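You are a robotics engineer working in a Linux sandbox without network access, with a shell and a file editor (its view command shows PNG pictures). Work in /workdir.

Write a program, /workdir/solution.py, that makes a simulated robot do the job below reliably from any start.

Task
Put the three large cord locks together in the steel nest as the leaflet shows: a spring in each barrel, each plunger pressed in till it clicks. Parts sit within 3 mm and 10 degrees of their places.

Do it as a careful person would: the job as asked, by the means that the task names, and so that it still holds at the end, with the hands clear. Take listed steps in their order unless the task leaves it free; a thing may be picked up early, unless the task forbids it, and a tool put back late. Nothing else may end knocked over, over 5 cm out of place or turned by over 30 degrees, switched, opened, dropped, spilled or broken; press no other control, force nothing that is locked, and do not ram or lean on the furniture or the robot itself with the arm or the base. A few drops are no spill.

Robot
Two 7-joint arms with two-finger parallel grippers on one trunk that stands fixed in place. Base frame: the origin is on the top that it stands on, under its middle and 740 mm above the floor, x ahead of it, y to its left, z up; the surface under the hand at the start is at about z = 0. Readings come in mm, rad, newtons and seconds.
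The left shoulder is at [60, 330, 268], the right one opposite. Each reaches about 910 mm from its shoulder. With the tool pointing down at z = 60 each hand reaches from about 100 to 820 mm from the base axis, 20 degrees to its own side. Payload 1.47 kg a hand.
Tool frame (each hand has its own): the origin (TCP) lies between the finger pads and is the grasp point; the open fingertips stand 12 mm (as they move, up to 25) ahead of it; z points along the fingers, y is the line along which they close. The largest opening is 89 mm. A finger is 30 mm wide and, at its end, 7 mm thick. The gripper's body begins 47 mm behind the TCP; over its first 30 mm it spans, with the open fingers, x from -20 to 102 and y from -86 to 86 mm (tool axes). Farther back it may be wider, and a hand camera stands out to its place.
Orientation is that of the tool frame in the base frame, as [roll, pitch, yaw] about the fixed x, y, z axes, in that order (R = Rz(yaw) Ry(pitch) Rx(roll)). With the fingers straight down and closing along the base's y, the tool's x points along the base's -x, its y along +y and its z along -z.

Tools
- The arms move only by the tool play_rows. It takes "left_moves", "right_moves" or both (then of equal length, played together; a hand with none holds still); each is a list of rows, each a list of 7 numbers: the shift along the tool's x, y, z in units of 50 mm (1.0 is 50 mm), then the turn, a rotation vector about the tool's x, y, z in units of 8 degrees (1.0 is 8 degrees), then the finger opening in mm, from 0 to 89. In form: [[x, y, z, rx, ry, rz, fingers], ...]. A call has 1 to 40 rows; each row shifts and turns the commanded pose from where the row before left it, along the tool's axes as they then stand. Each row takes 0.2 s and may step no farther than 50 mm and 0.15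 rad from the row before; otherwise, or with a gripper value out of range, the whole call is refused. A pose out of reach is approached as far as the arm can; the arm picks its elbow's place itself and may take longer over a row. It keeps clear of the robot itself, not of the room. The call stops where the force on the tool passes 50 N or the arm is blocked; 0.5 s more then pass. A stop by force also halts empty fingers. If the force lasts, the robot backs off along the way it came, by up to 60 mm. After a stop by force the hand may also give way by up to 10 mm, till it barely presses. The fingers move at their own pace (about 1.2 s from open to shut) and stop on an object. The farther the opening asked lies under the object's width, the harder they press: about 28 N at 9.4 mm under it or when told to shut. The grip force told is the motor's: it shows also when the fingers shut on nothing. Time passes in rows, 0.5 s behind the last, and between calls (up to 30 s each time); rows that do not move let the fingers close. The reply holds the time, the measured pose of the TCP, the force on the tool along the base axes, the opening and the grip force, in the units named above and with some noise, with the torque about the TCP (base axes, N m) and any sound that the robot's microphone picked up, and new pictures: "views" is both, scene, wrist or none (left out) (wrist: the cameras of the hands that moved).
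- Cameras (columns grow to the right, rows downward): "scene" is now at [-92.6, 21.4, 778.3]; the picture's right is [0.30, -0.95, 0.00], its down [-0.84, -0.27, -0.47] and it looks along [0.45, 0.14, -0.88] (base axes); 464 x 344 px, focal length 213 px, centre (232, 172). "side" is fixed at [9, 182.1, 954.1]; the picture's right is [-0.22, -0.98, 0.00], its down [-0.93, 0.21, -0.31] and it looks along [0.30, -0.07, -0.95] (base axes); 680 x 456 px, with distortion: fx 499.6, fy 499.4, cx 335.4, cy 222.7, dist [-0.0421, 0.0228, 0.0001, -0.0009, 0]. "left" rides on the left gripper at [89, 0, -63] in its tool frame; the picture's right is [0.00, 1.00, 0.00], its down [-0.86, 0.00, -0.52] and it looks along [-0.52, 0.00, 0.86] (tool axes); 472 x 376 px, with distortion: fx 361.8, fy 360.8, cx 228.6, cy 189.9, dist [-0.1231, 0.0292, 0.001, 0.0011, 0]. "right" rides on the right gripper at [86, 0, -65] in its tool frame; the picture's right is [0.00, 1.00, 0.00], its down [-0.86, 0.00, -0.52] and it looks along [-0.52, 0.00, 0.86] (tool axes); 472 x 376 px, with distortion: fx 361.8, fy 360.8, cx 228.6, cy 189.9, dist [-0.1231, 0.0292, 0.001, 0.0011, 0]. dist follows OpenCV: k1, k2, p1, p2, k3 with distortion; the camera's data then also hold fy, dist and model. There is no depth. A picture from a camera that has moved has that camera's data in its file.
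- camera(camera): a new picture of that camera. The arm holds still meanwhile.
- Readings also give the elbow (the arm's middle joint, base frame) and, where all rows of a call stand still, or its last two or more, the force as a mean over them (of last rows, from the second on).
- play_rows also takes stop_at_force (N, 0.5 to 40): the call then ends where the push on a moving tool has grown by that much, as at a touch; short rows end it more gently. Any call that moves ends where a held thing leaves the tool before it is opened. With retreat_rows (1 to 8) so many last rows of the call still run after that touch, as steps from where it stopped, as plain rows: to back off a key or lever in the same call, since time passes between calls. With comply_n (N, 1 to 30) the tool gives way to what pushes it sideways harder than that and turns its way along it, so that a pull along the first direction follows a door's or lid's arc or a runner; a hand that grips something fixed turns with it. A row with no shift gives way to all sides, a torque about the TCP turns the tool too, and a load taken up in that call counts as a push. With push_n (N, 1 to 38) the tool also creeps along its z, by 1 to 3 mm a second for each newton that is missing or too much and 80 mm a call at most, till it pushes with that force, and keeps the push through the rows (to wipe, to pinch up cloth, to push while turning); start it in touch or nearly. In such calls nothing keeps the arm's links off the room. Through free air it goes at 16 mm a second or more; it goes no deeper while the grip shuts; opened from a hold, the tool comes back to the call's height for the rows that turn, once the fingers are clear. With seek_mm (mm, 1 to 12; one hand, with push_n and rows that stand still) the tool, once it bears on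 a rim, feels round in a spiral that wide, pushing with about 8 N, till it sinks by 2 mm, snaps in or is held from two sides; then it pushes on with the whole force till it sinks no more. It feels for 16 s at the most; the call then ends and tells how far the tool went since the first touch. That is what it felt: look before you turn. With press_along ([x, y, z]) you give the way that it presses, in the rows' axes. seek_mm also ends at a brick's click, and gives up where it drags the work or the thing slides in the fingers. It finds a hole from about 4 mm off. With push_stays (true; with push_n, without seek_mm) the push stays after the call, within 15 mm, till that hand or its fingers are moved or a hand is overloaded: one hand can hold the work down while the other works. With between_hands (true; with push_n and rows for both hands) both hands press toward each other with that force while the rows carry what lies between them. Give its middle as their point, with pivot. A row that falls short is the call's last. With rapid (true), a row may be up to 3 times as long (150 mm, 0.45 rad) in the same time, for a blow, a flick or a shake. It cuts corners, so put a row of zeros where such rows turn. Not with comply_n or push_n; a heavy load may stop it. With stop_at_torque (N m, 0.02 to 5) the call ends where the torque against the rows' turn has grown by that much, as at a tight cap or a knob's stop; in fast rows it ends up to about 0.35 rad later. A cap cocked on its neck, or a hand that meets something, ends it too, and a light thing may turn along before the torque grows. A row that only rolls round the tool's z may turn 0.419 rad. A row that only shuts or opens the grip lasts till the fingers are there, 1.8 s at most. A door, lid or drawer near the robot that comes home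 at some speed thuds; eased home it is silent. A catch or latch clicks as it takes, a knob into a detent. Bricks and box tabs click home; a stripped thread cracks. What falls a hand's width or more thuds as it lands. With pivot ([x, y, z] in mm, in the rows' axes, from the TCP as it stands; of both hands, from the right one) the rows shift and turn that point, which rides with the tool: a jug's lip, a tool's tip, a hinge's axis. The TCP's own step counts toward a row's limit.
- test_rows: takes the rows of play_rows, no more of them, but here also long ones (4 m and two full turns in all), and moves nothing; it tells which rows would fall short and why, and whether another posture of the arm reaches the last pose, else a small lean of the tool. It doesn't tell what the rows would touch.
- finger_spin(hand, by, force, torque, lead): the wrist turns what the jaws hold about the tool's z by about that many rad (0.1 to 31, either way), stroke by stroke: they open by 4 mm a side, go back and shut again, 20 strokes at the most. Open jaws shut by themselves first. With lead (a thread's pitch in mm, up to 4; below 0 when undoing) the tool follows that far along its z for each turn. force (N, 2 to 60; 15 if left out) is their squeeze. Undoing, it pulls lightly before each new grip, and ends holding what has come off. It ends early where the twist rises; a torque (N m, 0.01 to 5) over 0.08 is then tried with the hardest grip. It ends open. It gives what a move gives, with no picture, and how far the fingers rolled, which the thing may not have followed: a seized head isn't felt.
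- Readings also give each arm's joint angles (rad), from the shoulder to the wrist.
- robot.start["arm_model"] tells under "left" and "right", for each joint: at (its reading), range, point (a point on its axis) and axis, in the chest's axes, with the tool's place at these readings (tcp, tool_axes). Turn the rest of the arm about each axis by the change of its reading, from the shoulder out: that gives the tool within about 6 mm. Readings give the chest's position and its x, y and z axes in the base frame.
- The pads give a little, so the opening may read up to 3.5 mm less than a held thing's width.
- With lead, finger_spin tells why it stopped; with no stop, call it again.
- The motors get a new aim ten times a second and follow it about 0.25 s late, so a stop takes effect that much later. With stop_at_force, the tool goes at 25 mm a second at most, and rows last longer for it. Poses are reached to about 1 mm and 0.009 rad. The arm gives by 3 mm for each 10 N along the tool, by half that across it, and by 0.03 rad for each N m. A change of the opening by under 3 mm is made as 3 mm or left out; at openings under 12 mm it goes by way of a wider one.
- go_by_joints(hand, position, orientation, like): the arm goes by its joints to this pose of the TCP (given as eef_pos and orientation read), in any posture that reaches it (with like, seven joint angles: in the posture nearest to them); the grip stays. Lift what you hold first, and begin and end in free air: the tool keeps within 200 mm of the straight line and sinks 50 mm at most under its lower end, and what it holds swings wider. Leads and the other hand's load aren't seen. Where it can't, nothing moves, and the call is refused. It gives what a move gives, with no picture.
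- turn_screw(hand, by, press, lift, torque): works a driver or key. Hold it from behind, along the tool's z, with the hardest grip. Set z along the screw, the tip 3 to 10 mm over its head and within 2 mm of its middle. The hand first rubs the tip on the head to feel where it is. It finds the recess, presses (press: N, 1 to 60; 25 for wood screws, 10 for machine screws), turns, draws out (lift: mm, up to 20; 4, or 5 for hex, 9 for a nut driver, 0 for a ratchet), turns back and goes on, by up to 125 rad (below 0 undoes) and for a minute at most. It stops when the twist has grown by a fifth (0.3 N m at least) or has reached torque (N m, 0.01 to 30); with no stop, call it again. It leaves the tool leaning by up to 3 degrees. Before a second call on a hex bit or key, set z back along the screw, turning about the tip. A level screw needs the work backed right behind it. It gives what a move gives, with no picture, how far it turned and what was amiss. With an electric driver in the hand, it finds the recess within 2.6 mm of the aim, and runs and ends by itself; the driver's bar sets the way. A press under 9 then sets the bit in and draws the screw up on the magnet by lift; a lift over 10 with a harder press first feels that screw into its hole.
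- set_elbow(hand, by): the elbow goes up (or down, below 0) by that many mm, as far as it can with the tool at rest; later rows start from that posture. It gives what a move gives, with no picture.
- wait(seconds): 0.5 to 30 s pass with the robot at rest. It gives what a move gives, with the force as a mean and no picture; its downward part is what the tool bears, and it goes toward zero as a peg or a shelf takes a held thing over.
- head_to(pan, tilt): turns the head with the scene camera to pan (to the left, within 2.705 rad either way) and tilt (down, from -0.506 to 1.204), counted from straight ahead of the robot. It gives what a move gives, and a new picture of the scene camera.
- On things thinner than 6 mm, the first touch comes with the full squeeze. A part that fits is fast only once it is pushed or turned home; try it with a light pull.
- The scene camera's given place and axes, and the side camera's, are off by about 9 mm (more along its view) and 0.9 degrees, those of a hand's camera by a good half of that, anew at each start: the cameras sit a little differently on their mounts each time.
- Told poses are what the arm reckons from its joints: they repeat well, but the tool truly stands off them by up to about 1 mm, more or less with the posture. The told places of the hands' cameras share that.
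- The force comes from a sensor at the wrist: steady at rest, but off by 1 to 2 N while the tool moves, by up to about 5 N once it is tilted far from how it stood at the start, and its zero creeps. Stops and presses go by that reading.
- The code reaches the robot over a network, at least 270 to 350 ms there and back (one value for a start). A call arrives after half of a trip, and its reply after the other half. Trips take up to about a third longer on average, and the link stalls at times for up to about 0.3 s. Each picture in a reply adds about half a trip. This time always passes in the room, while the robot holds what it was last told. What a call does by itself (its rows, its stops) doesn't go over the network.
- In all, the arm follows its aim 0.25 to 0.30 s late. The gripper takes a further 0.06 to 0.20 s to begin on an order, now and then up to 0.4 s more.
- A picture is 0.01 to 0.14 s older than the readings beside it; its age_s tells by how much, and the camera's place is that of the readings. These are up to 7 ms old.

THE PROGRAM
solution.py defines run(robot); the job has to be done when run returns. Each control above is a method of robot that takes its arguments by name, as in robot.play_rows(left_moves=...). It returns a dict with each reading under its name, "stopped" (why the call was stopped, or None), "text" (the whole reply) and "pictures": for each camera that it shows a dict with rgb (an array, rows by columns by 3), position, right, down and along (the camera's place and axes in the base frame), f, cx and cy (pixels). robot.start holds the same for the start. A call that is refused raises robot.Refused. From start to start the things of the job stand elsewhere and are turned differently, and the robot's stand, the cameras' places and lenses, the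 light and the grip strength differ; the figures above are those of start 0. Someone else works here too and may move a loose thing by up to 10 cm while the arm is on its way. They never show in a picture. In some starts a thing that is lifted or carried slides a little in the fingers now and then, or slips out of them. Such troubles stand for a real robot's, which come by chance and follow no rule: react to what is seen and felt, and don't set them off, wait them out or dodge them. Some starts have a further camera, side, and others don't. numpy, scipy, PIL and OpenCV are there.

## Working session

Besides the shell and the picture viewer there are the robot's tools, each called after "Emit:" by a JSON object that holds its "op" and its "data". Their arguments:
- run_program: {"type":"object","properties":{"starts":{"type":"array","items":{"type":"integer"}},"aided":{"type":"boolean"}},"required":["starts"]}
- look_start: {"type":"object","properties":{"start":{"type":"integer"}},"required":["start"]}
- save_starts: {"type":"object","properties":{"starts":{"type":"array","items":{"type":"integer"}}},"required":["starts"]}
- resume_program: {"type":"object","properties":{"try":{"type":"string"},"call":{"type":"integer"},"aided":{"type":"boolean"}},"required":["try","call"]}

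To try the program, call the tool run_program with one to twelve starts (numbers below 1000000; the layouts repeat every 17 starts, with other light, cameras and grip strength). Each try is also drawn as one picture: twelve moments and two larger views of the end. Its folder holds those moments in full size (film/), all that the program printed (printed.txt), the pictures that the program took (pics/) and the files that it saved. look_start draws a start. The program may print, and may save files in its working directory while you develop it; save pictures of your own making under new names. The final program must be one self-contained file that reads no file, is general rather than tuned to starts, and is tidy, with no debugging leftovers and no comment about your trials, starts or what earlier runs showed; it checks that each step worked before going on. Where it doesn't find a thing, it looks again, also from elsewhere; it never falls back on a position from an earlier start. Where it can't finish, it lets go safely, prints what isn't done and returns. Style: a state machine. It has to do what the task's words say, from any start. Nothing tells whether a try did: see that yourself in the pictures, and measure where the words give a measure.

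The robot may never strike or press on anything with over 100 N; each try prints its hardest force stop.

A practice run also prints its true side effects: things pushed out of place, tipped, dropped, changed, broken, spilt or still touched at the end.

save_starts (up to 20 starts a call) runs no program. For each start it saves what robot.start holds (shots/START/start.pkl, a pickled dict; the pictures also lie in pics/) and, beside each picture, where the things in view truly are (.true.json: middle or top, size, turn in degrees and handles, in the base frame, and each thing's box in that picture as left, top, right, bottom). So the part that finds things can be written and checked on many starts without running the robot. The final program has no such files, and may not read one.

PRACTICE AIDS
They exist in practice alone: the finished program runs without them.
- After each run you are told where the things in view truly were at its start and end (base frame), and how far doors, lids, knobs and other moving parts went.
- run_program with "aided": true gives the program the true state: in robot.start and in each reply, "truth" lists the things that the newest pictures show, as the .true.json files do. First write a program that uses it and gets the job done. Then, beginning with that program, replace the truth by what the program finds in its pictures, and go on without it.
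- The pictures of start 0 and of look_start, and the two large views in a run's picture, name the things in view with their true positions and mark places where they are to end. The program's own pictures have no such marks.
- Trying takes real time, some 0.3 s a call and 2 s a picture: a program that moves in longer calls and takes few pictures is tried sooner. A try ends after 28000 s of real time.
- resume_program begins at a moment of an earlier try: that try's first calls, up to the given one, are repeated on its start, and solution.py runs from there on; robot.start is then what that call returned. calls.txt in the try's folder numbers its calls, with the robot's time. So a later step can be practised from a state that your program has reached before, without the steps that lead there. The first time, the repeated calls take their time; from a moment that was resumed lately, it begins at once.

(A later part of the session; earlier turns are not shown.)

Emit:
{"op": "run_program", "data": {"starts": [0,5]}}

```text
start 0: the program ran to its end; ended at 399 s after 271 calls; force stops 0; side effects: none; picture: runs/009_start0/film.png
truly, at the start (base frame, mm): large lock barrel middle [296.0, 327.0, 18.0], turned 49.0 degrees; large lock spring middle [434.0, 88.0, 7.0], turned 46.0 degrees; large lock barrel middle [451.0, 184.0, 18.0], turned -175.0 degrees; large lock spring middle [247.0, -108.0, 7.0], turned 153.0 degrees; large lock barrel middle [299.0, 83.0, 18.0], turned 155.0 degrees; large lock plunger middle [232.0, 188.0, 6.0], turned 7.0 degrees; large lock plunger middle [442.0, 247.0, 6.0], turned -54.0 degrees; large lock plunger middle [220.0, -154.0, 6.0], turned 104.0 degrees; leaflet middle [609.0, 96.0, 133.0], turned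 -85.0 degrees; barrel rack middle [368.0, 315.0, 9.0], turned -90.0 degrees; plunger rack middle [368.0, -65.0, 9.0], turned -90.0 degrees
truly, at the end (base frame, mm): large lock barrel middle [358.0, 83.0, 24.0], turned -90.0 degrees; large lock spring middle [358.0, 167.0, 17.0], turned -37.0 degrees; large lock barrel middle [358.0, 125.0, 24.0], turned 90.0 degrees; large lock spring middle [357.0, 83.0, 17.0], turned 56.0 degrees; large lock barrel middle [358.0, 167.0, 24.0], turned -89.0 degrees; large lock spring middle [358.0, 124.0, 17.0], turned 31.0 degrees; large lock plunger middle [358.0, 167.0, 40.0], turned 91.0 degrees; large lock plunger middle [442.0, 247.0, 6.0], turned -54.0 degrees; large lock plunger middle [220.0, -154.0, 6.0], turned 104.0 degrees; barrel rack middle [368.0, 315.0, 9.0], turned -90.0 degrees; plunger rack middle [368.0, -65.0, 9.0], turned -90.0 degrees; leaflet middle [609.0, 96.0, 133.0], turned -85.0 degrees
.44136013499786 [-1.5 -2.4 11.7] None []
press 46.64136013499786 54.44136013499786 [-1.1 -2.5 13.1] None []
press 45.64136013499786 54.44136013499786 [-1.4 -3.2 14.6] None []
press 44.64136013499786 54.34136013499785 [-1.8 -3.8 16.2] None []
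press 43.64136013499786 54.34136013499785 [-2.1 -4.4 17.8] None []
press 42.64136013499786 54.34136013499785 [-2.6 -5.3 19.4] None []
press 41.64136013499786 54.241360134997855 [-2.3 -4.9 20.3] None []
press 40.64136013499786 54.34136013499785 [-2.4 -6.1 22.1] None []
press 54.34136013499785 54.34136013499785 [-2.7 -5.7 23.3] None []
press 53.34136013499785 54.54136013499785 [-2.9 -5.9 24.6] None []
press 52.34136013499785 54.241360134997855 [-2.4 -5.7 25.5] None []
press 51.34136013499785 54.34136013499785 [-2.7 -5.6 26.8] None []
press 50.34136013499785 54.44136013499786 [-2.9 -6.1 28. ] None []
press 49.34136013499785 54.44136013499786 [-2.8 -6.1 29.3] None []
press 48.34136013499785 54.44136013499786 [-3.  -6.6 31. ] None []
press 47.34136013499785 54.44136013499786 [-3.3 -6.4 32.1] None []
press 46.34136013499785 54.44136013499786 [-2.8 -6.1 33.2] None []
press 45.34136013499785 54.44136013499786 [-3.2 -6.9 34.8] None []
time_s: 396.6
left_eef_pos: [285.3, 411.6, 480.5]
left_orientation: [3.14, 0.002, 1.993]
left_force: [0.0, 0.3, -0.1]
left_ft_torque: [-0.05, -0.01, -0.01]
left_gripper_width: 23.7
left_grip_force: 0.1
left_joint angles: [-0.328, -0.632, -0.01, 1.848, -0.005, 1.923, 1.656]
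left_elbow: [-63.9, 288.0, 534.9]
right_eef_pos: [361.0, 171.8, 78.7]
right_orientation: [3.131, -0.012, 1.571]
right_force: [-3.2, -6.9, 34.8]
right_ft_torque: [-0.39, 0.09, 0.03]
right_gripper_width: 0.0
right_grip_force: 21.9
right_joint angles: [0.997, 0.545, 0.04, 1.745, -0.031, 0.838, -0.52]
right_elbow: [165.1, -164.1, 491.2]
right joints allow a turn about the tool's z of: [4.189, -3.142]
chest position: [-0.1, 0.0, 268.0]
chest axes: [[1.0, 0.0, 0.0004], [0.0, 1.0, 0.0002], [-0.0004, -0.0002, 1.0]]
head pan, tilt: [0.307, 1.077] dict_keys(['stopped', 'text', 'time_s', 'left_eef_pos', 'left_orientation', 'left_force', 'left_ft_torque', 'left_gripper_width', 'left_grip_force', 'left_joint angles', 'left_elbow', 'right_eef_pos', 'right_orientation', 'right_force', 'right_ft_torque', 'right_gripper_width', 'right_grip_force', 'right_joint angles', 'right_elbow', "right joints allow a turn about the tool's z of", 'chest position', 'chest axes', 'head pan, tilt', 'pictures'])
Setback in press: the right hand fell short: None

start 5: the program ran to its end; ended at 234 s after 112 calls; force stops 0; side effects: none; picture: runs/009_start5/film.png
truly, at the start (base frame, mm): large lock barrel middle [252.0, 440.0, 18.0], turned -104.0 degrees; large lock spring middle [191.0, -83.0, 7.0], turned 96.0 degrees; large lock barrel middle [194.0, 271.0, 18.0], turned 84.0 degrees; large lock spring middle [322.0, 198.0, 7.0], turned 51.0 degrees; large lock barrel middle [447.0, 341.0, 18.0], turned -33.0 degrees; large lock plunger middle [300.0, 125.0, 6.0], turned -26.0 degrees; large lock plunger middle [194.0, 83.0, 6.0], turned -59.0 degrees; large lock plunger middle [166.0, -40.0, 6.0], turned 170.0 degrees; leaflet middle [506.0, 95.0, 133.0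], turned -92.0 degrees; plunger rack middle [268.0, -65.0, 9.0], turned -90.0 degrees; barrel rack middle [268.0, 315.0, 9.0], turned -90.0 degrees
truly, at the end (base frame, mm): large lock barrel middle [258.0, 83.0, 24.0], turned 90.0 degrees; large lock spring middle [191.0, -83.0, 7.0], turned 96.0 degrees; large lock barrel middle [258.0, 160.0, 29.0], turned -90.0 degrees; large lock spring middle [297.0, 218.0, 4.0], turned 59.0 degrees; large lock barrel middle [258.0, 125.0, 24.0], turned -90.0 degrees; large lock plunger middle [300.0, 125.0, 6.0], turned -26.0 degrees; large lock plunger middle [194.0, 83.0, 6.0], turned -59.0 degrees; large lock plunger middle [166.0, -40.0, 6.0], turned 170.0 degrees; barrel rack middle [268.0, 315.0, 9.0], turned -90.0 degrees; leaflet middle [507.0, 95.0, 133.0], turned -92.0 degrees; plunger rack middle [268.0, -65.0, 9.0], turned -90.0 degrees

over [-0.24  0.04 17.15]
insert True [-0.44  0.04 13.15] [0.1 0.1 0.4]
== approach call 46 t=75 left barrel (upright) at (447, 341) cost 1.4 pocket 1
== take call 51 t=86
grip 14.7 27.7 [-0.08  0.05  0.1 ] [-0.11  0.37  0.27] [0.  0.2 0. ]
== carry call 56 t=93
load 1.0 [ 0.14  0.11 -0.27] [-0.14  0.09 -0.57] 14.7
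nest [ 0.03  0.42 -0.27]
== insert call 60 t=99
over [ 0.03  0.3  16.38]
insert True [ 0.43  0.1  10.48] [-0.7 -0.1  0. ]
== approach call 68 t=109 left barrel (upright) at (252, 440) cost 0.7 pocket 2
== take call 72 t=117
grip 14.7 27.9 [-0.  -0.  -0.1] [ 0.14  0.02 -0.23] [0.1 0.3 0. ]
== carry call 77 t=125
load 0.8333333333333334 [ 0.2   0.19 -0.17] [-0.41  0.04  0.13] 14.7
nest [ 0.25 -0.02  0.17]
== insert call 80 t=129
over [ 0.33  0.12 16.58]
insert True [0.13 0.02 0.08] [-0.1  0.4  0.1]
== approach call 88 t=141 left spring (upright) at (322, 198) cost 0.6 pocket 0
== take call 92 t=176
grip 8.1 28.4 [-0.   0.1  0. ] [-0.16  0.16 -0.04] [0.  0.2 0.1]
== carry call 97 t=184
load 0.4666666666666667 [-0.3  -0.   -0.32] [ 0.   -0.07  0.09] 8.1
nest [ 0.05 -0.03  0.39]
== insert call 100 t=188
over [-0.05 -0.03  8.64]
insert True [0.15 0.57 1.94] [-0.2  0.2  0.1]
== approach call 108 t=198 left spring (flat) at (298, 218) cost 4.3 STAGED pocket 1
CRASH Traceback (most recent call last):
  File "solution.py", line 1686, in run
    _run(Recorder(robot))
    ~~~~^^^^^^^^^^^^^^^^^
  File "solution.py", line 1638, in run
    Job(robot).run()
    ~~~~~~~~~~~~~~^^
  File "solution.py", line 1365, in run
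    state = state()
  File "solution.py", line 1672, in state
    return inner(self)
  File "solution.py", line 1493, in approach
    self.plan = self.planner.best(part, lambda grasp: [plan.target] * level_jaws(grasp, part, plan.target),
                ~~~~~~~~~~~~~~~~~^^^^^^^^^^^^^^^^^^^^^^^^^^^^^^^^^^^^^^^^^^^^^^^^^^^^^^^^^^^^^^^^^^^^^^^^^^
                                  [hand], part, bias)
                                  ^^^^^^^^^^^^^^^^^^^
  File "solution.py", line 1293, in best
    upright = [t for t in targets(grasp) if (t.poses[0] @ inv(load.in_tool))[2, 2] < t.most_tilt]
                          ~~~~~~~^^^^^^^
  File "solution.py", line 1493, in <lambda>
    self.plan = self.planner.best(part, lambda grasp: [plan.target] * level_jaws(grasp, part, plan.target),
                                                      ~~~~~~~~~~~~~~^~~~~~~~~~~~~~~~~~~~~~~~~~~~~~~~~~~~~~
TypeError: can't multiply sequence by non-int of type 'numpy.bool'
```

```bash
ls -la --time-style=full-iso /workdir/runs/ | tail -3
```

```text
drwxr-xr-x  4 agent agent 4096 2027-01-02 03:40:51.446524730 +0000 008_start0
drwxr-xr-x  4 agent agent 4096 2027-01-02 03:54:18.042554210 +0000 009_start0
drwxr-xr-x  4 agent agent 4096 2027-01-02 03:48:50.870542252 +0000 009_start5
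```

```bash
cd /workdir; ls; ls runs; wc -l src/*; cat runs/009_start0/printed.txt
```

```text
build.sh
cal1.pkl
cal1.py
cal2.pkl
cal2.py
cal3.py
core.py
crop.py
kin0.py
mont.py
ortho.py
ov.py
ov2.py
pics
replay.py
runs
shots
solution.py
src
start0
stats.py
summ.py
t1.py
t2.py
t3.py
t4.py
t5.py
t6.py
t7.py
trunk.py
v
viz.py
002_start1
003_start0
004_start0
005_start1
007_start0
008_start0
009_start0
009_start5
   23 src/00_head.py
  111 src/10_geom.py
  147 src/20_arm.py
  129 src/25_shapes.py
  199 src/30_view.py
  153 src/40_find.py
  118 src/50_bench.py
  229 src/60_hand.py
   49 src/65_measure.py
  188 src/70_plan.py
  292 src/80_job.py
   53 src/dev.py
   24 src/e1.py
   38 src/e2.py
   48 src/e3.py
   63 src/xarm.py
   44 src/xbase.py
  108 src/xvis.py
 2016 total
== locate call 0 t=0
== survey call 2 t=4
== approach call 22 t=42 right barrel (upright) at (299, 83) cost 0.3 pocket 0
== take call 25 t=51
grip 14.8 27.3 [ 0.05 -0.13 -0.2 ] [ 0.17 -0.11  0.37] [0.1 0.  0.2]
== carry call 30 t=59
load 1.0 [0.07 0.46 0.33] [-0.94 -0.21  0.66] 14.8
nest [-0.04 -0.12 -0.3 ]
== insert call 32 t=62
over [-0.65 -0.12 16.85]
insert True [-0.25 -0.12 10.25] [-0.3  0.   0. ]
== approach call 40 t=72 right barrel (upright) at (451, 184) cost 0.3 pocket 1
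== take call 43 t=78
grip 14.8 28.2 [ 0.  -0.  -0.1] [0.17 0.04 0.27] [-0.3 -0.1  0.5]
== carry call 48 t=86
load 0.9074074074074074 [-0.8  -0.04 -1.65] [ 0.1   0.42 -0.04] 14.8
nest [ 0.   -0.31  0.23]
== insert call 50 t=89
over [-0.16  0.02 16.72]
insert True [0.74 0.12 9.42] [-0.4 -0.3  0. ]
== approach call 58 t=99 right barrel (upright) at (296, 327) cost 0.5 pocket 2
== take call 61 t=105
grip 14.8 27.7 [-0.07  0.07 -0.3 ] [ 0.3  -0.08 -0.13] [-0.1  0.   0.2]
== carry call 66 t=113
load 0.8421052631578947 [0.22 0.09 0.5 ] [-0.17 -0.01 -0.19] 14.8
nest [ 0.23 -0.06  0.22]
== insert call 68 t=117
over [ 0.   -0.02 16.69]
insert True [-0.3  -0.12  0.09] [-0.1  0.   0.7]
== approach call 76 t=129 right spring (upright) at (433, 88) cost 0.3 pocket 0
== take call 79 t=135
grip 8.0 27.7 [ 0.   0.1 -0.2] [-0.16 -0.16  0.16] [0.  0.1 0.1]
== carry call 84 t=143
load 0.8125 [0.18 0.02 0.06] [-0.04  0.23  0.  ] 8.0
nest [ 0.08 -0.8  -0.03]
== insert call 86 t=146
over [0.26 0.19 8.68]
insert False [ 0.16 -0.51 -0.32] [0.1 0.1 0.2]
== approach call 94 t=156 right spring (upright) at (249, 62) cost 0.2 pocket 1
== take call 97 t=161
grip 8.0 27.5 [-0.   0.1 -0.2] [ 0.26  0.06 -0.04] [ 0.   0.  -0.1]
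== carry call 102 t=169
load 0.6875 [ 0.21 -0.    0.16] [0.01 0.13 0.04] 8.0
nest [ 0.22 -0.2   0.16]
== insert call 104 t=172
over [0.18 0.1  8.96]
insert False [ 0.28  0.2  -0.14] [-0.3 -0.2  0. ]
== approach call 112 t=182 right spring (upright) at (246, -108) cost 0.5 pocket 2
== take call 115 t=188
grip 7.6 27.3 [0.3 0.6 0.3] [0.06 0.56 0.26] [-0.2 -0.4  0.5]
== carry call 120 t=196
load 0.5333333333333333 [ 0.29 -0.    0.31] [ 0.    0.03 -0.01] 7.6
nest [-0.03  0.36  0.04]
== insert call 122 t=199
over [-0.27 -0.09  8.95]
insert False [-0.47  0.21  0.15] [-0.1 -0.1  0.2]
== approach call 130 t=209 right plunger (flat) at (232, 188) cost 0.8 pocket 0
== take call 134 t=216
table felt at [ 0.17 -0.24 -0.61]
grip 18.1 27.6 [ 0.22  0.01 -0.03] [ 0.07  0.21 -0.75] [-0.4 -0.6  0.2]
== carry call 140 t=226
load 0.8860759493670886 [-0.08  0.03 -0.11] [-0.09  0.2  -0.21] 18.1
nest [ 0.13 -0.41  0.5 ]
== insert call 143 t=232
over [-0.36  0.15 12.7 ]
insert False [-0.16 -0.65  0.3 ] [0.1 0.  0. ]
== press call 151 t=242
press 54.64136013499786 55.54136013499785 [-0.6  0.   2.3] None []
press 53.64136013499786 55.44136013499786 [-0.8 -0.5  4.3] None []
press 52.64136013499786 55.14136013499786 [-1.3 -0.6  5.6] None []
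press 51.64136013499786 55.04136013499785 [-0.9 -1.2  7.2] None []
press 50.64136013499786 55.04136013499785 [-1.3 -1.2  8.4] None []
press 49.64136013499786 54.94136013499786 [-1.6 -1.6 10. ] None []
press 48.64136013499786 55.44136013499786 [-2.  -2.3 11.5] None []
press 47.64136013499786 55.44136013499786 [-1.8 -2.3 11.6] None []
press 46.64136013499786 55.44136013499786 [-1.8 -2.8 12.9] None []
press 45.64136013499786 55.44136013499786 [-2.  -3.2 14.4] None []
press 44.64136013499786 55.34136013499785 [-2.1 -3.8 16.2] None []
press 43.64136013499786 55.44136013499786 [-2.5 -4.4 17.8] None []
press 42.64136013499786 55.44136013499786 [-2.7 -4.7 20.3] None []
press 41.64136013499786 55.34136013499785 [-2.5 -4.5 19.8] None []
press 55.34136013499785 55.34136013499785 [-3.3 -5.5 23.1] None []
press 54.34136013499785 54.84136013499785 [-2.2 -4.  22.3] None []
press 53.34136013499785 54.44136013499786 [-3.2 -4.8 23.9] None []
press 52.34136013499785 54.44136013499786 [-2.8 -5.7 25.6] None []
press 51.34136013499785 54.44136013499786 [-3.1 -5.5 26.6] None []
press 50.34136013499785 54.64136013499786 [-3.5 -6.  28.2] None []
press 49.34136013499785 54.64136013499786 [-3.1 -6.1 29.4] None []
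press 48.34136013499785 54.64136013499786 [-3.2 -6.7 30.9] None []
press 47.34136013499785 54.64136013499786 [-3.5 -7.1 31.7] None []
press 46.34136013499785 54.741360134997855 [-3.  -6.1 33.1] None []
time_s: 280.2
left_eef_pos: [285.3, 411.6, 480.5]
left_orientation: [3.14, 0.002, 1.993]
left_force: [0.0, 0.2, 0.1]
left_ft_torque: [-0.02, -0.02, -0.01]
left_gripper_width: 23.7
left_grip_force: 0.1
left_joint angles: [-0.328, -0.632, -0.01, 1.848, -0.005, 1.923, 1.656]
left_elbow: [-63.9, 288.0, 534.9]
right_eef_pos: [360.8, 171.7, 79.0]
right_orientation: [3.127, -0.012, 1.571]
right_force: [-3.0, -6.1, 33.1]
right_ft_torque: [-0.3, 0.04, 0.04]
right_gripper_width: 0.0
right_grip_force: 21.6
right_joint angles: [1.063, 0.543, -0.035, 1.749, 0.016, 0.833, -0.548]
right_elbow: [157.1, -160.1, 492.1]
right joints allow a turn about the tool's z of: [4.189, -3.142]
chest position: [-0.1, 0.0, 268.0]
chest axes: [[1.0, 0.0, 0.0004], [0.0, 1.0, 0.0002], [-0.0004, -0.0002, 1.0]]
head pan, tilt: [0.307, 1.077] dict_keys(['stopped', 'text', 'time_s', 'left_eef_pos', 'left_orientation', 'left_force', 'left_ft_torque', 'left_gripper_width', 'left_grip_force', 'left_joint angles', 'left_elbow', 'right_eef_pos', 'right_orientation', 'right_force', 'right_ft_torque', 'right_gripper_width', 'right_grip_force', 'right_joint angles', 'right_elbow', "right joints allow a turn about the tool's z of", 'chest position', 'chest axes', 'head pan, tilt', 'pictures'])
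Setback in press: the right hand fell short: None
== recover call 181 t=282
== press call 182 t=284
press 53.54136013499785 54.44136013499786 [-0.6  0.1  2.2] None []
press 52.54136013499785 54.34136013499785 [-0.7 -0.3  4.1] None []
press 51.54136013499785 54.44136013499786 [-0.8 -1.1  5.8] None []
press 50.54136013499785 54.34136013499785 [-0.8 -0.8  6.9] None []
press 49.54136013499785 54.34136013499785 [-0.7 -1.8  8.4] None []
press 48.54136013499785 54.34136013499785 [-1.1 -1.8  9.9] None []
press 47.54136013499785 54.04136013499785 [-1.5 -2.4 11.3] None []
press 46.54136013499785 53.94136013499786 [-1.2 -2.8 12.7] None []
press 45.54136013499785 53.94136013499786 [-1.5 -3.3 14.3] None []
press 44.54136013499785 53.94136013499786 [-1.8 -4.  15.7] None []
press 43.54136013499785 54.241360134997855 [-2.  -4.5 17.5] None []
press 42.54136013499785 54.241360134997855 [-2.6 -4.4 18.6] None []
press 41.54136013499785 54.241360134997855 [-2.1 -4.5 19.9] None []
press 40.54136013499785 54.241360134997855 [-2.4 -5.1 21.3] None []
press 54.241360134997855 54.241360134997855 [-2.6 -5.6 22.9] None []
press 53.241360134997855 54.54136013499785 [-2.5 -5.6 23.6] None []
press 52.241360134997855 54.54136013499785 [-2.3 -5.  24.8] None []
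press 51.241360134997855 54.54136013499785 [-2.6 -5.6 26.2] None []
press 50.241360134997855 54.54136013499785 [-2.2 -5.7 27.4] None []
press 49.241360134997855 54.44136013499786 [-3.1 -6.8 29.3] None []
press 48.241360134997855 54.44136013499786 [-3.  -6.9 30.5] None []
press 47.241360134997855 54.44136013499786 [-3.3 -6.4 31.7] None []
press 46.241360134997855 54.44136013499786 [-3.  -7.4 33.2] None []
press 45.241360134997855 54.44136013499786 [-3.3 -6.9 34.3] None []
time_s: 318.7
left_eef_pos: [285.3, 411.6, 480.5]
left_orientation: [3.14, 0.002, 1.993]
left_force: [0.0, 0.3, 0.1]
left_ft_torque: [-0.05, -0.02, -0.01]
left_gripper_width: 23.7
left_grip_force: 0.1
left_joint angles: [-0.328, -0.632, -0.01, 1.848, -0.005, 1.923, 1.656]
left_elbow: [-63.9, 288.0, 534.9]
right_eef_pos: [361.1, 172.2, 78.7]
right_orientation: [3.131, -0.012, 1.571]
right_force: [-3.3, -6.9, 34.3]
right_ft_torque: [-0.36, 0.08, 0.04]
right_gripper_width: 0.0
right_grip_force: 22.0
right_joint angles: [1.037, 0.545, -0.007, 1.744, 0.002, 0.838, -0.541]
right_elbow: [160.0, -161.0, 491.0]
right joints allow a turn about the tool's z of: [4.189, -3.142]
chest position: [-0.1, 0.0, 268.0]
chest axes: [[1.0, 0.0, 0.0004], [0.0, 1.0, 0.0002], [-0.0004, -0.0002, 1.0]]
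head pan, tilt: [0.307, 1.077] dict_keys(['stopped', 'text', 'time_s', 'left_eef_pos', 'left_orientation', 'left_force', 'left_ft_torque', 'left_gripper_width', 'left_grip_force', 'left_joint angles', 'left_elbow', 'right_eef_pos', 'right_orientation', 'right_force', 'right_ft_torque', 'right_gripper_width', 'right_grip_force', 'right_joint angles', 'right_elbow', "right joints allow a turn about the tool's z of", 'chest position', 'chest axes', 'head pan, tilt', 'pictures'])
Setback in press: the right hand fell short: None
== recover call 211 t=321
== press call 212 t=322
press 53.34136013499785 54.241360134997855 [0.  0.  2.2] None []
press 52.34136013499785 54.14136013499786 [-0.1 -0.1  4.2] None []
press 51.34136013499785 54.04136013499785 [ 0.  -0.5  5.4] None []
press 50.34136013499785 54.34136013499785 [-0.6 -0.9  7.2] None []
press 49.34136013499785 54.241360134997855 [-0.8 -1.8  8.7] None []
press 48.34136013499785 54.241360134997855 [-1.3 -1.8 10.2] None []
press 47.34136013499785 54.241360134997855 [-1.6 -2.4 11.7] None []
press 46.34136013499785 54.241360134997855 [-1.2 -2.7 13. ] None []
press 45.34136013499785 54.34136013499785 [-2.1 -3.5 14.6] None []
press 44.34136013499785 54.34136013499785 [-1.6 -3.9 16.3] None []
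press 43.34136013499785 54.34136013499785 [-1.8 -4.6 17.6] None []
press 42.34136013499785 54.34136013499785 [-2.3 -4.3 18.8] None []
press 41.34136013499785 54.44136013499786 [-2.  -5.2 20.3] None []
press 40.34136013499785 54.44136013499786 [-2.2 -5.3 21.7] None []
press 54.54136013499785 54.54136013499785 [-2.6 -5.5 23. ] None []
press 53.54136013499785 54.241360134997855 [-2.5 -5.6 24. ] None []
press 52.54136013499785 54.241360134997855 [-2.4 -5.  25.2] None []
press 51.54136013499785 54.241360134997855 [-2.6 -5.5 26.7] None []
press 50.54136013499785 54.54136013499785 [-2.8 -6.1 28.1] None []
press 49.54136013499785 54.64136013499786 [-2.4 -6.3 29.3] None []
press 48.54136013499785 54.64136013499786 [-2.8 -6.8 30.8] None []
press 47.54136013499785 54.64136013499786 [-3.  -7.4 32.1] None []
press 46.54136013499785 54.64136013499786 [-2.5 -6.5 33.2] None []
press 45.54136013499785 54.64136013499786 [-2.7 -7.1 34.9] None []
time_s: 357.8
left_eef_pos: [285.3, 411.6, 480.5]
left_orientation: [3.14, 0.002, 1.993]
left_force: [0.0, 0.3, -0.1]
left_ft_torque: [-0.04, -0.02, -0.01]
left_gripper_width: 23.7
left_grip_force: 0.1
left_joint angles: [-0.328, -0.632, -0.01, 1.848, -0.005, 1.923, 1.656]
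left_elbow: [-63.9, 288.0, 534.9]
right_eef_pos: [361.2, 172.2, 78.9]
right_orientation: [3.131, -0.012, 1.569]
right_force: [-2.7, -7.1, 34.9]
right_ft_torque: [-0.35, 0.12, 0.03]
right_gripper_width: 0.0
right_grip_force: 21.9
right_joint angles: [1.016, 0.545, 0.017, 1.744, -0.014, 0.838, -0.529]
right_elbow: [163.1, -162.1, 490.9]
right joints allow a turn about the tool's z of: [4.189, -3.142]
chest position: [-0.1, 0.0, 268.0]
chest axes: [[1.0, 0.0, 0.0004], [0.0, 1.0, 0.0002], [-0.0004, -0.0002, 1.0]]
head pan, tilt: [0.307, 1.077] dict_keys(['stopped', 'text', 'time_s', 'left_eef_pos', 'left_orientation', 'left_force', 'left_ft_torque', 'left_gripper_width', 'left_grip_force', 'left_joint angles', 'left_elbow', 'right_eef_pos', 'right_orientation', 'right_force', 'right_ft_torque', 'right_gripper_width', 'right_grip_force', 'right_joint angles', 'right_elbow', "right joints allow a turn about the tool's z of", 'chest position', 'chest axes', 'head pan, tilt', 'pictures'])
Setback in press: the right hand fell short: None
== recover call 241 t=360
== press call 242 t=361
press 53.64136013499786 54.54136013499785 [-0.2 -0.1  2.7] None []
press 52.64136013499786 54.44136013499786 [-0.2 -0.3  4.3] None []
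press 51.64136013499786 54.34136013499785 [-0.2 -0.7  5.7] None []
press 50.64136013499786 54.54136013499785 [-0.7 -1.6  7.4] None []
press 49.64136013499786 54.44136013499786 [-0.6 -1.8  8.8] None []
press 48.64136013499786 54.44136013499786 [-1.1 -1.7 10.1] None []
press 47.64136013499786 54.44136013499786 [-1.5 -2.4 11.7] None []
press 46.64136013499786 54.44136013499786 [-1.1 -2.5 13.1] None []
press 45.64136013499786 54.44136013499786 [-1.4 -3.2 14.6] None []
press 44.64136013499786 54.34136013499785 [-1.8 -3.8 16.2] None []
press 43.64136013499786 54.34136013499785 [-2.1 -4.4 17.8] None []
press 42.64136013499786 54.34136013499785 [-2.6 -5.3 19.4] None []
press 41.64136013499786 54.241360134997855 [-2.3 -4.9 20.3] None []
press 40.64136013499786 54.34136013499785 [-2.4 -6.1 22.1] None []
press 54.34136013499785 54.34136013499785 [-2.7 -5.7 23.3] None []
press 53.34136013499785 54.54136013499785 [-2.9 -5.9 24.6] None []
press 52.34136013499785 54.241360134997855 [-2.4 -5.7 25.5] None []
press 51.34136013499785 54.34136013499785 [-2.7 -5.6 26.8] None []
press 50.34136013499785 54.44136013499786 [-2.9 -6.1 28. ] None []
press 49.34136013499785 54.44136013499786 [-2.8 -6.1 29.3] None []
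press 48.34136013499785 54.44136013499786 [-3.  -6.6 31. ] None []
press 47.34136013499785 54.44136013499786 [-3.3 -6.4 32.1] None []
press 46.34136013499785 54.44136013499786 [-2.8 -6.1 33.2] None []
press 45.34136013499785 54.44136013499786 [-3.2 -6.9 34.8] None []
time_s: 396.6
left_eef_pos: [285.3, 411.6, 480.5]
left_orientation: [3.14, 0.002, 1.993]
left_force: [0.0, 0.3, -0.1]
left_ft_torque: [-0.05, -0.01, -0.01]
left_gripper_width: 23.7
left_grip_force: 0.1
left_joint angles: [-0.328, -0.632, -0.01, 1.848, -0.005, 1.923, 1.656]
left_elbow: [-63.9, 288.0, 534.9]
right_eef_pos: [361.0, 171.8, 78.7]
right_orientation: [3.131, -0.012, 1.571]
right_force: [-3.2, -6.9, 34.8]
right_ft_torque: [-0.39, 0.09, 0.03]
right_gripper_width: 0.0
right_grip_force: 21.9
right_joint angles: [0.997, 0.545, 0.04, 1.745, -0.031, 0.838, -0.52]
right_elbow: [165.1, -164.1, 491.2]
right joints allow a turn about the tool's z of: [4.189, -3.142]
chest position: [-0.1, 0.0, 268.0]
chest axes: [[1.0, 0.0, 0.0004], [0.0, 1.0, 0.0002], [-0.0004, -0.0002, 1.0]]
head pan, tilt: [0.307, 1.077] dict_keys(['stopped', 'text', 'time_s', 'left_eef_pos', 'left_orientation', 'left_force', 'left_ft_torque', 'left_gripper_width', 'left_grip_force', 'left_joint angles', 'left_elbow', 'right_eef_pos', 'right_orientation', 'right_force', 'right_ft_torque', 'right_gripper_width', 'right_grip_force', 'right_joint angles', 'right_elbow', "right joints allow a turn about the tool's z of", 'chest position', 'chest axes', 'head pan, tilt', 'pictures'])
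Setback in press: the right hand fell short: None
```

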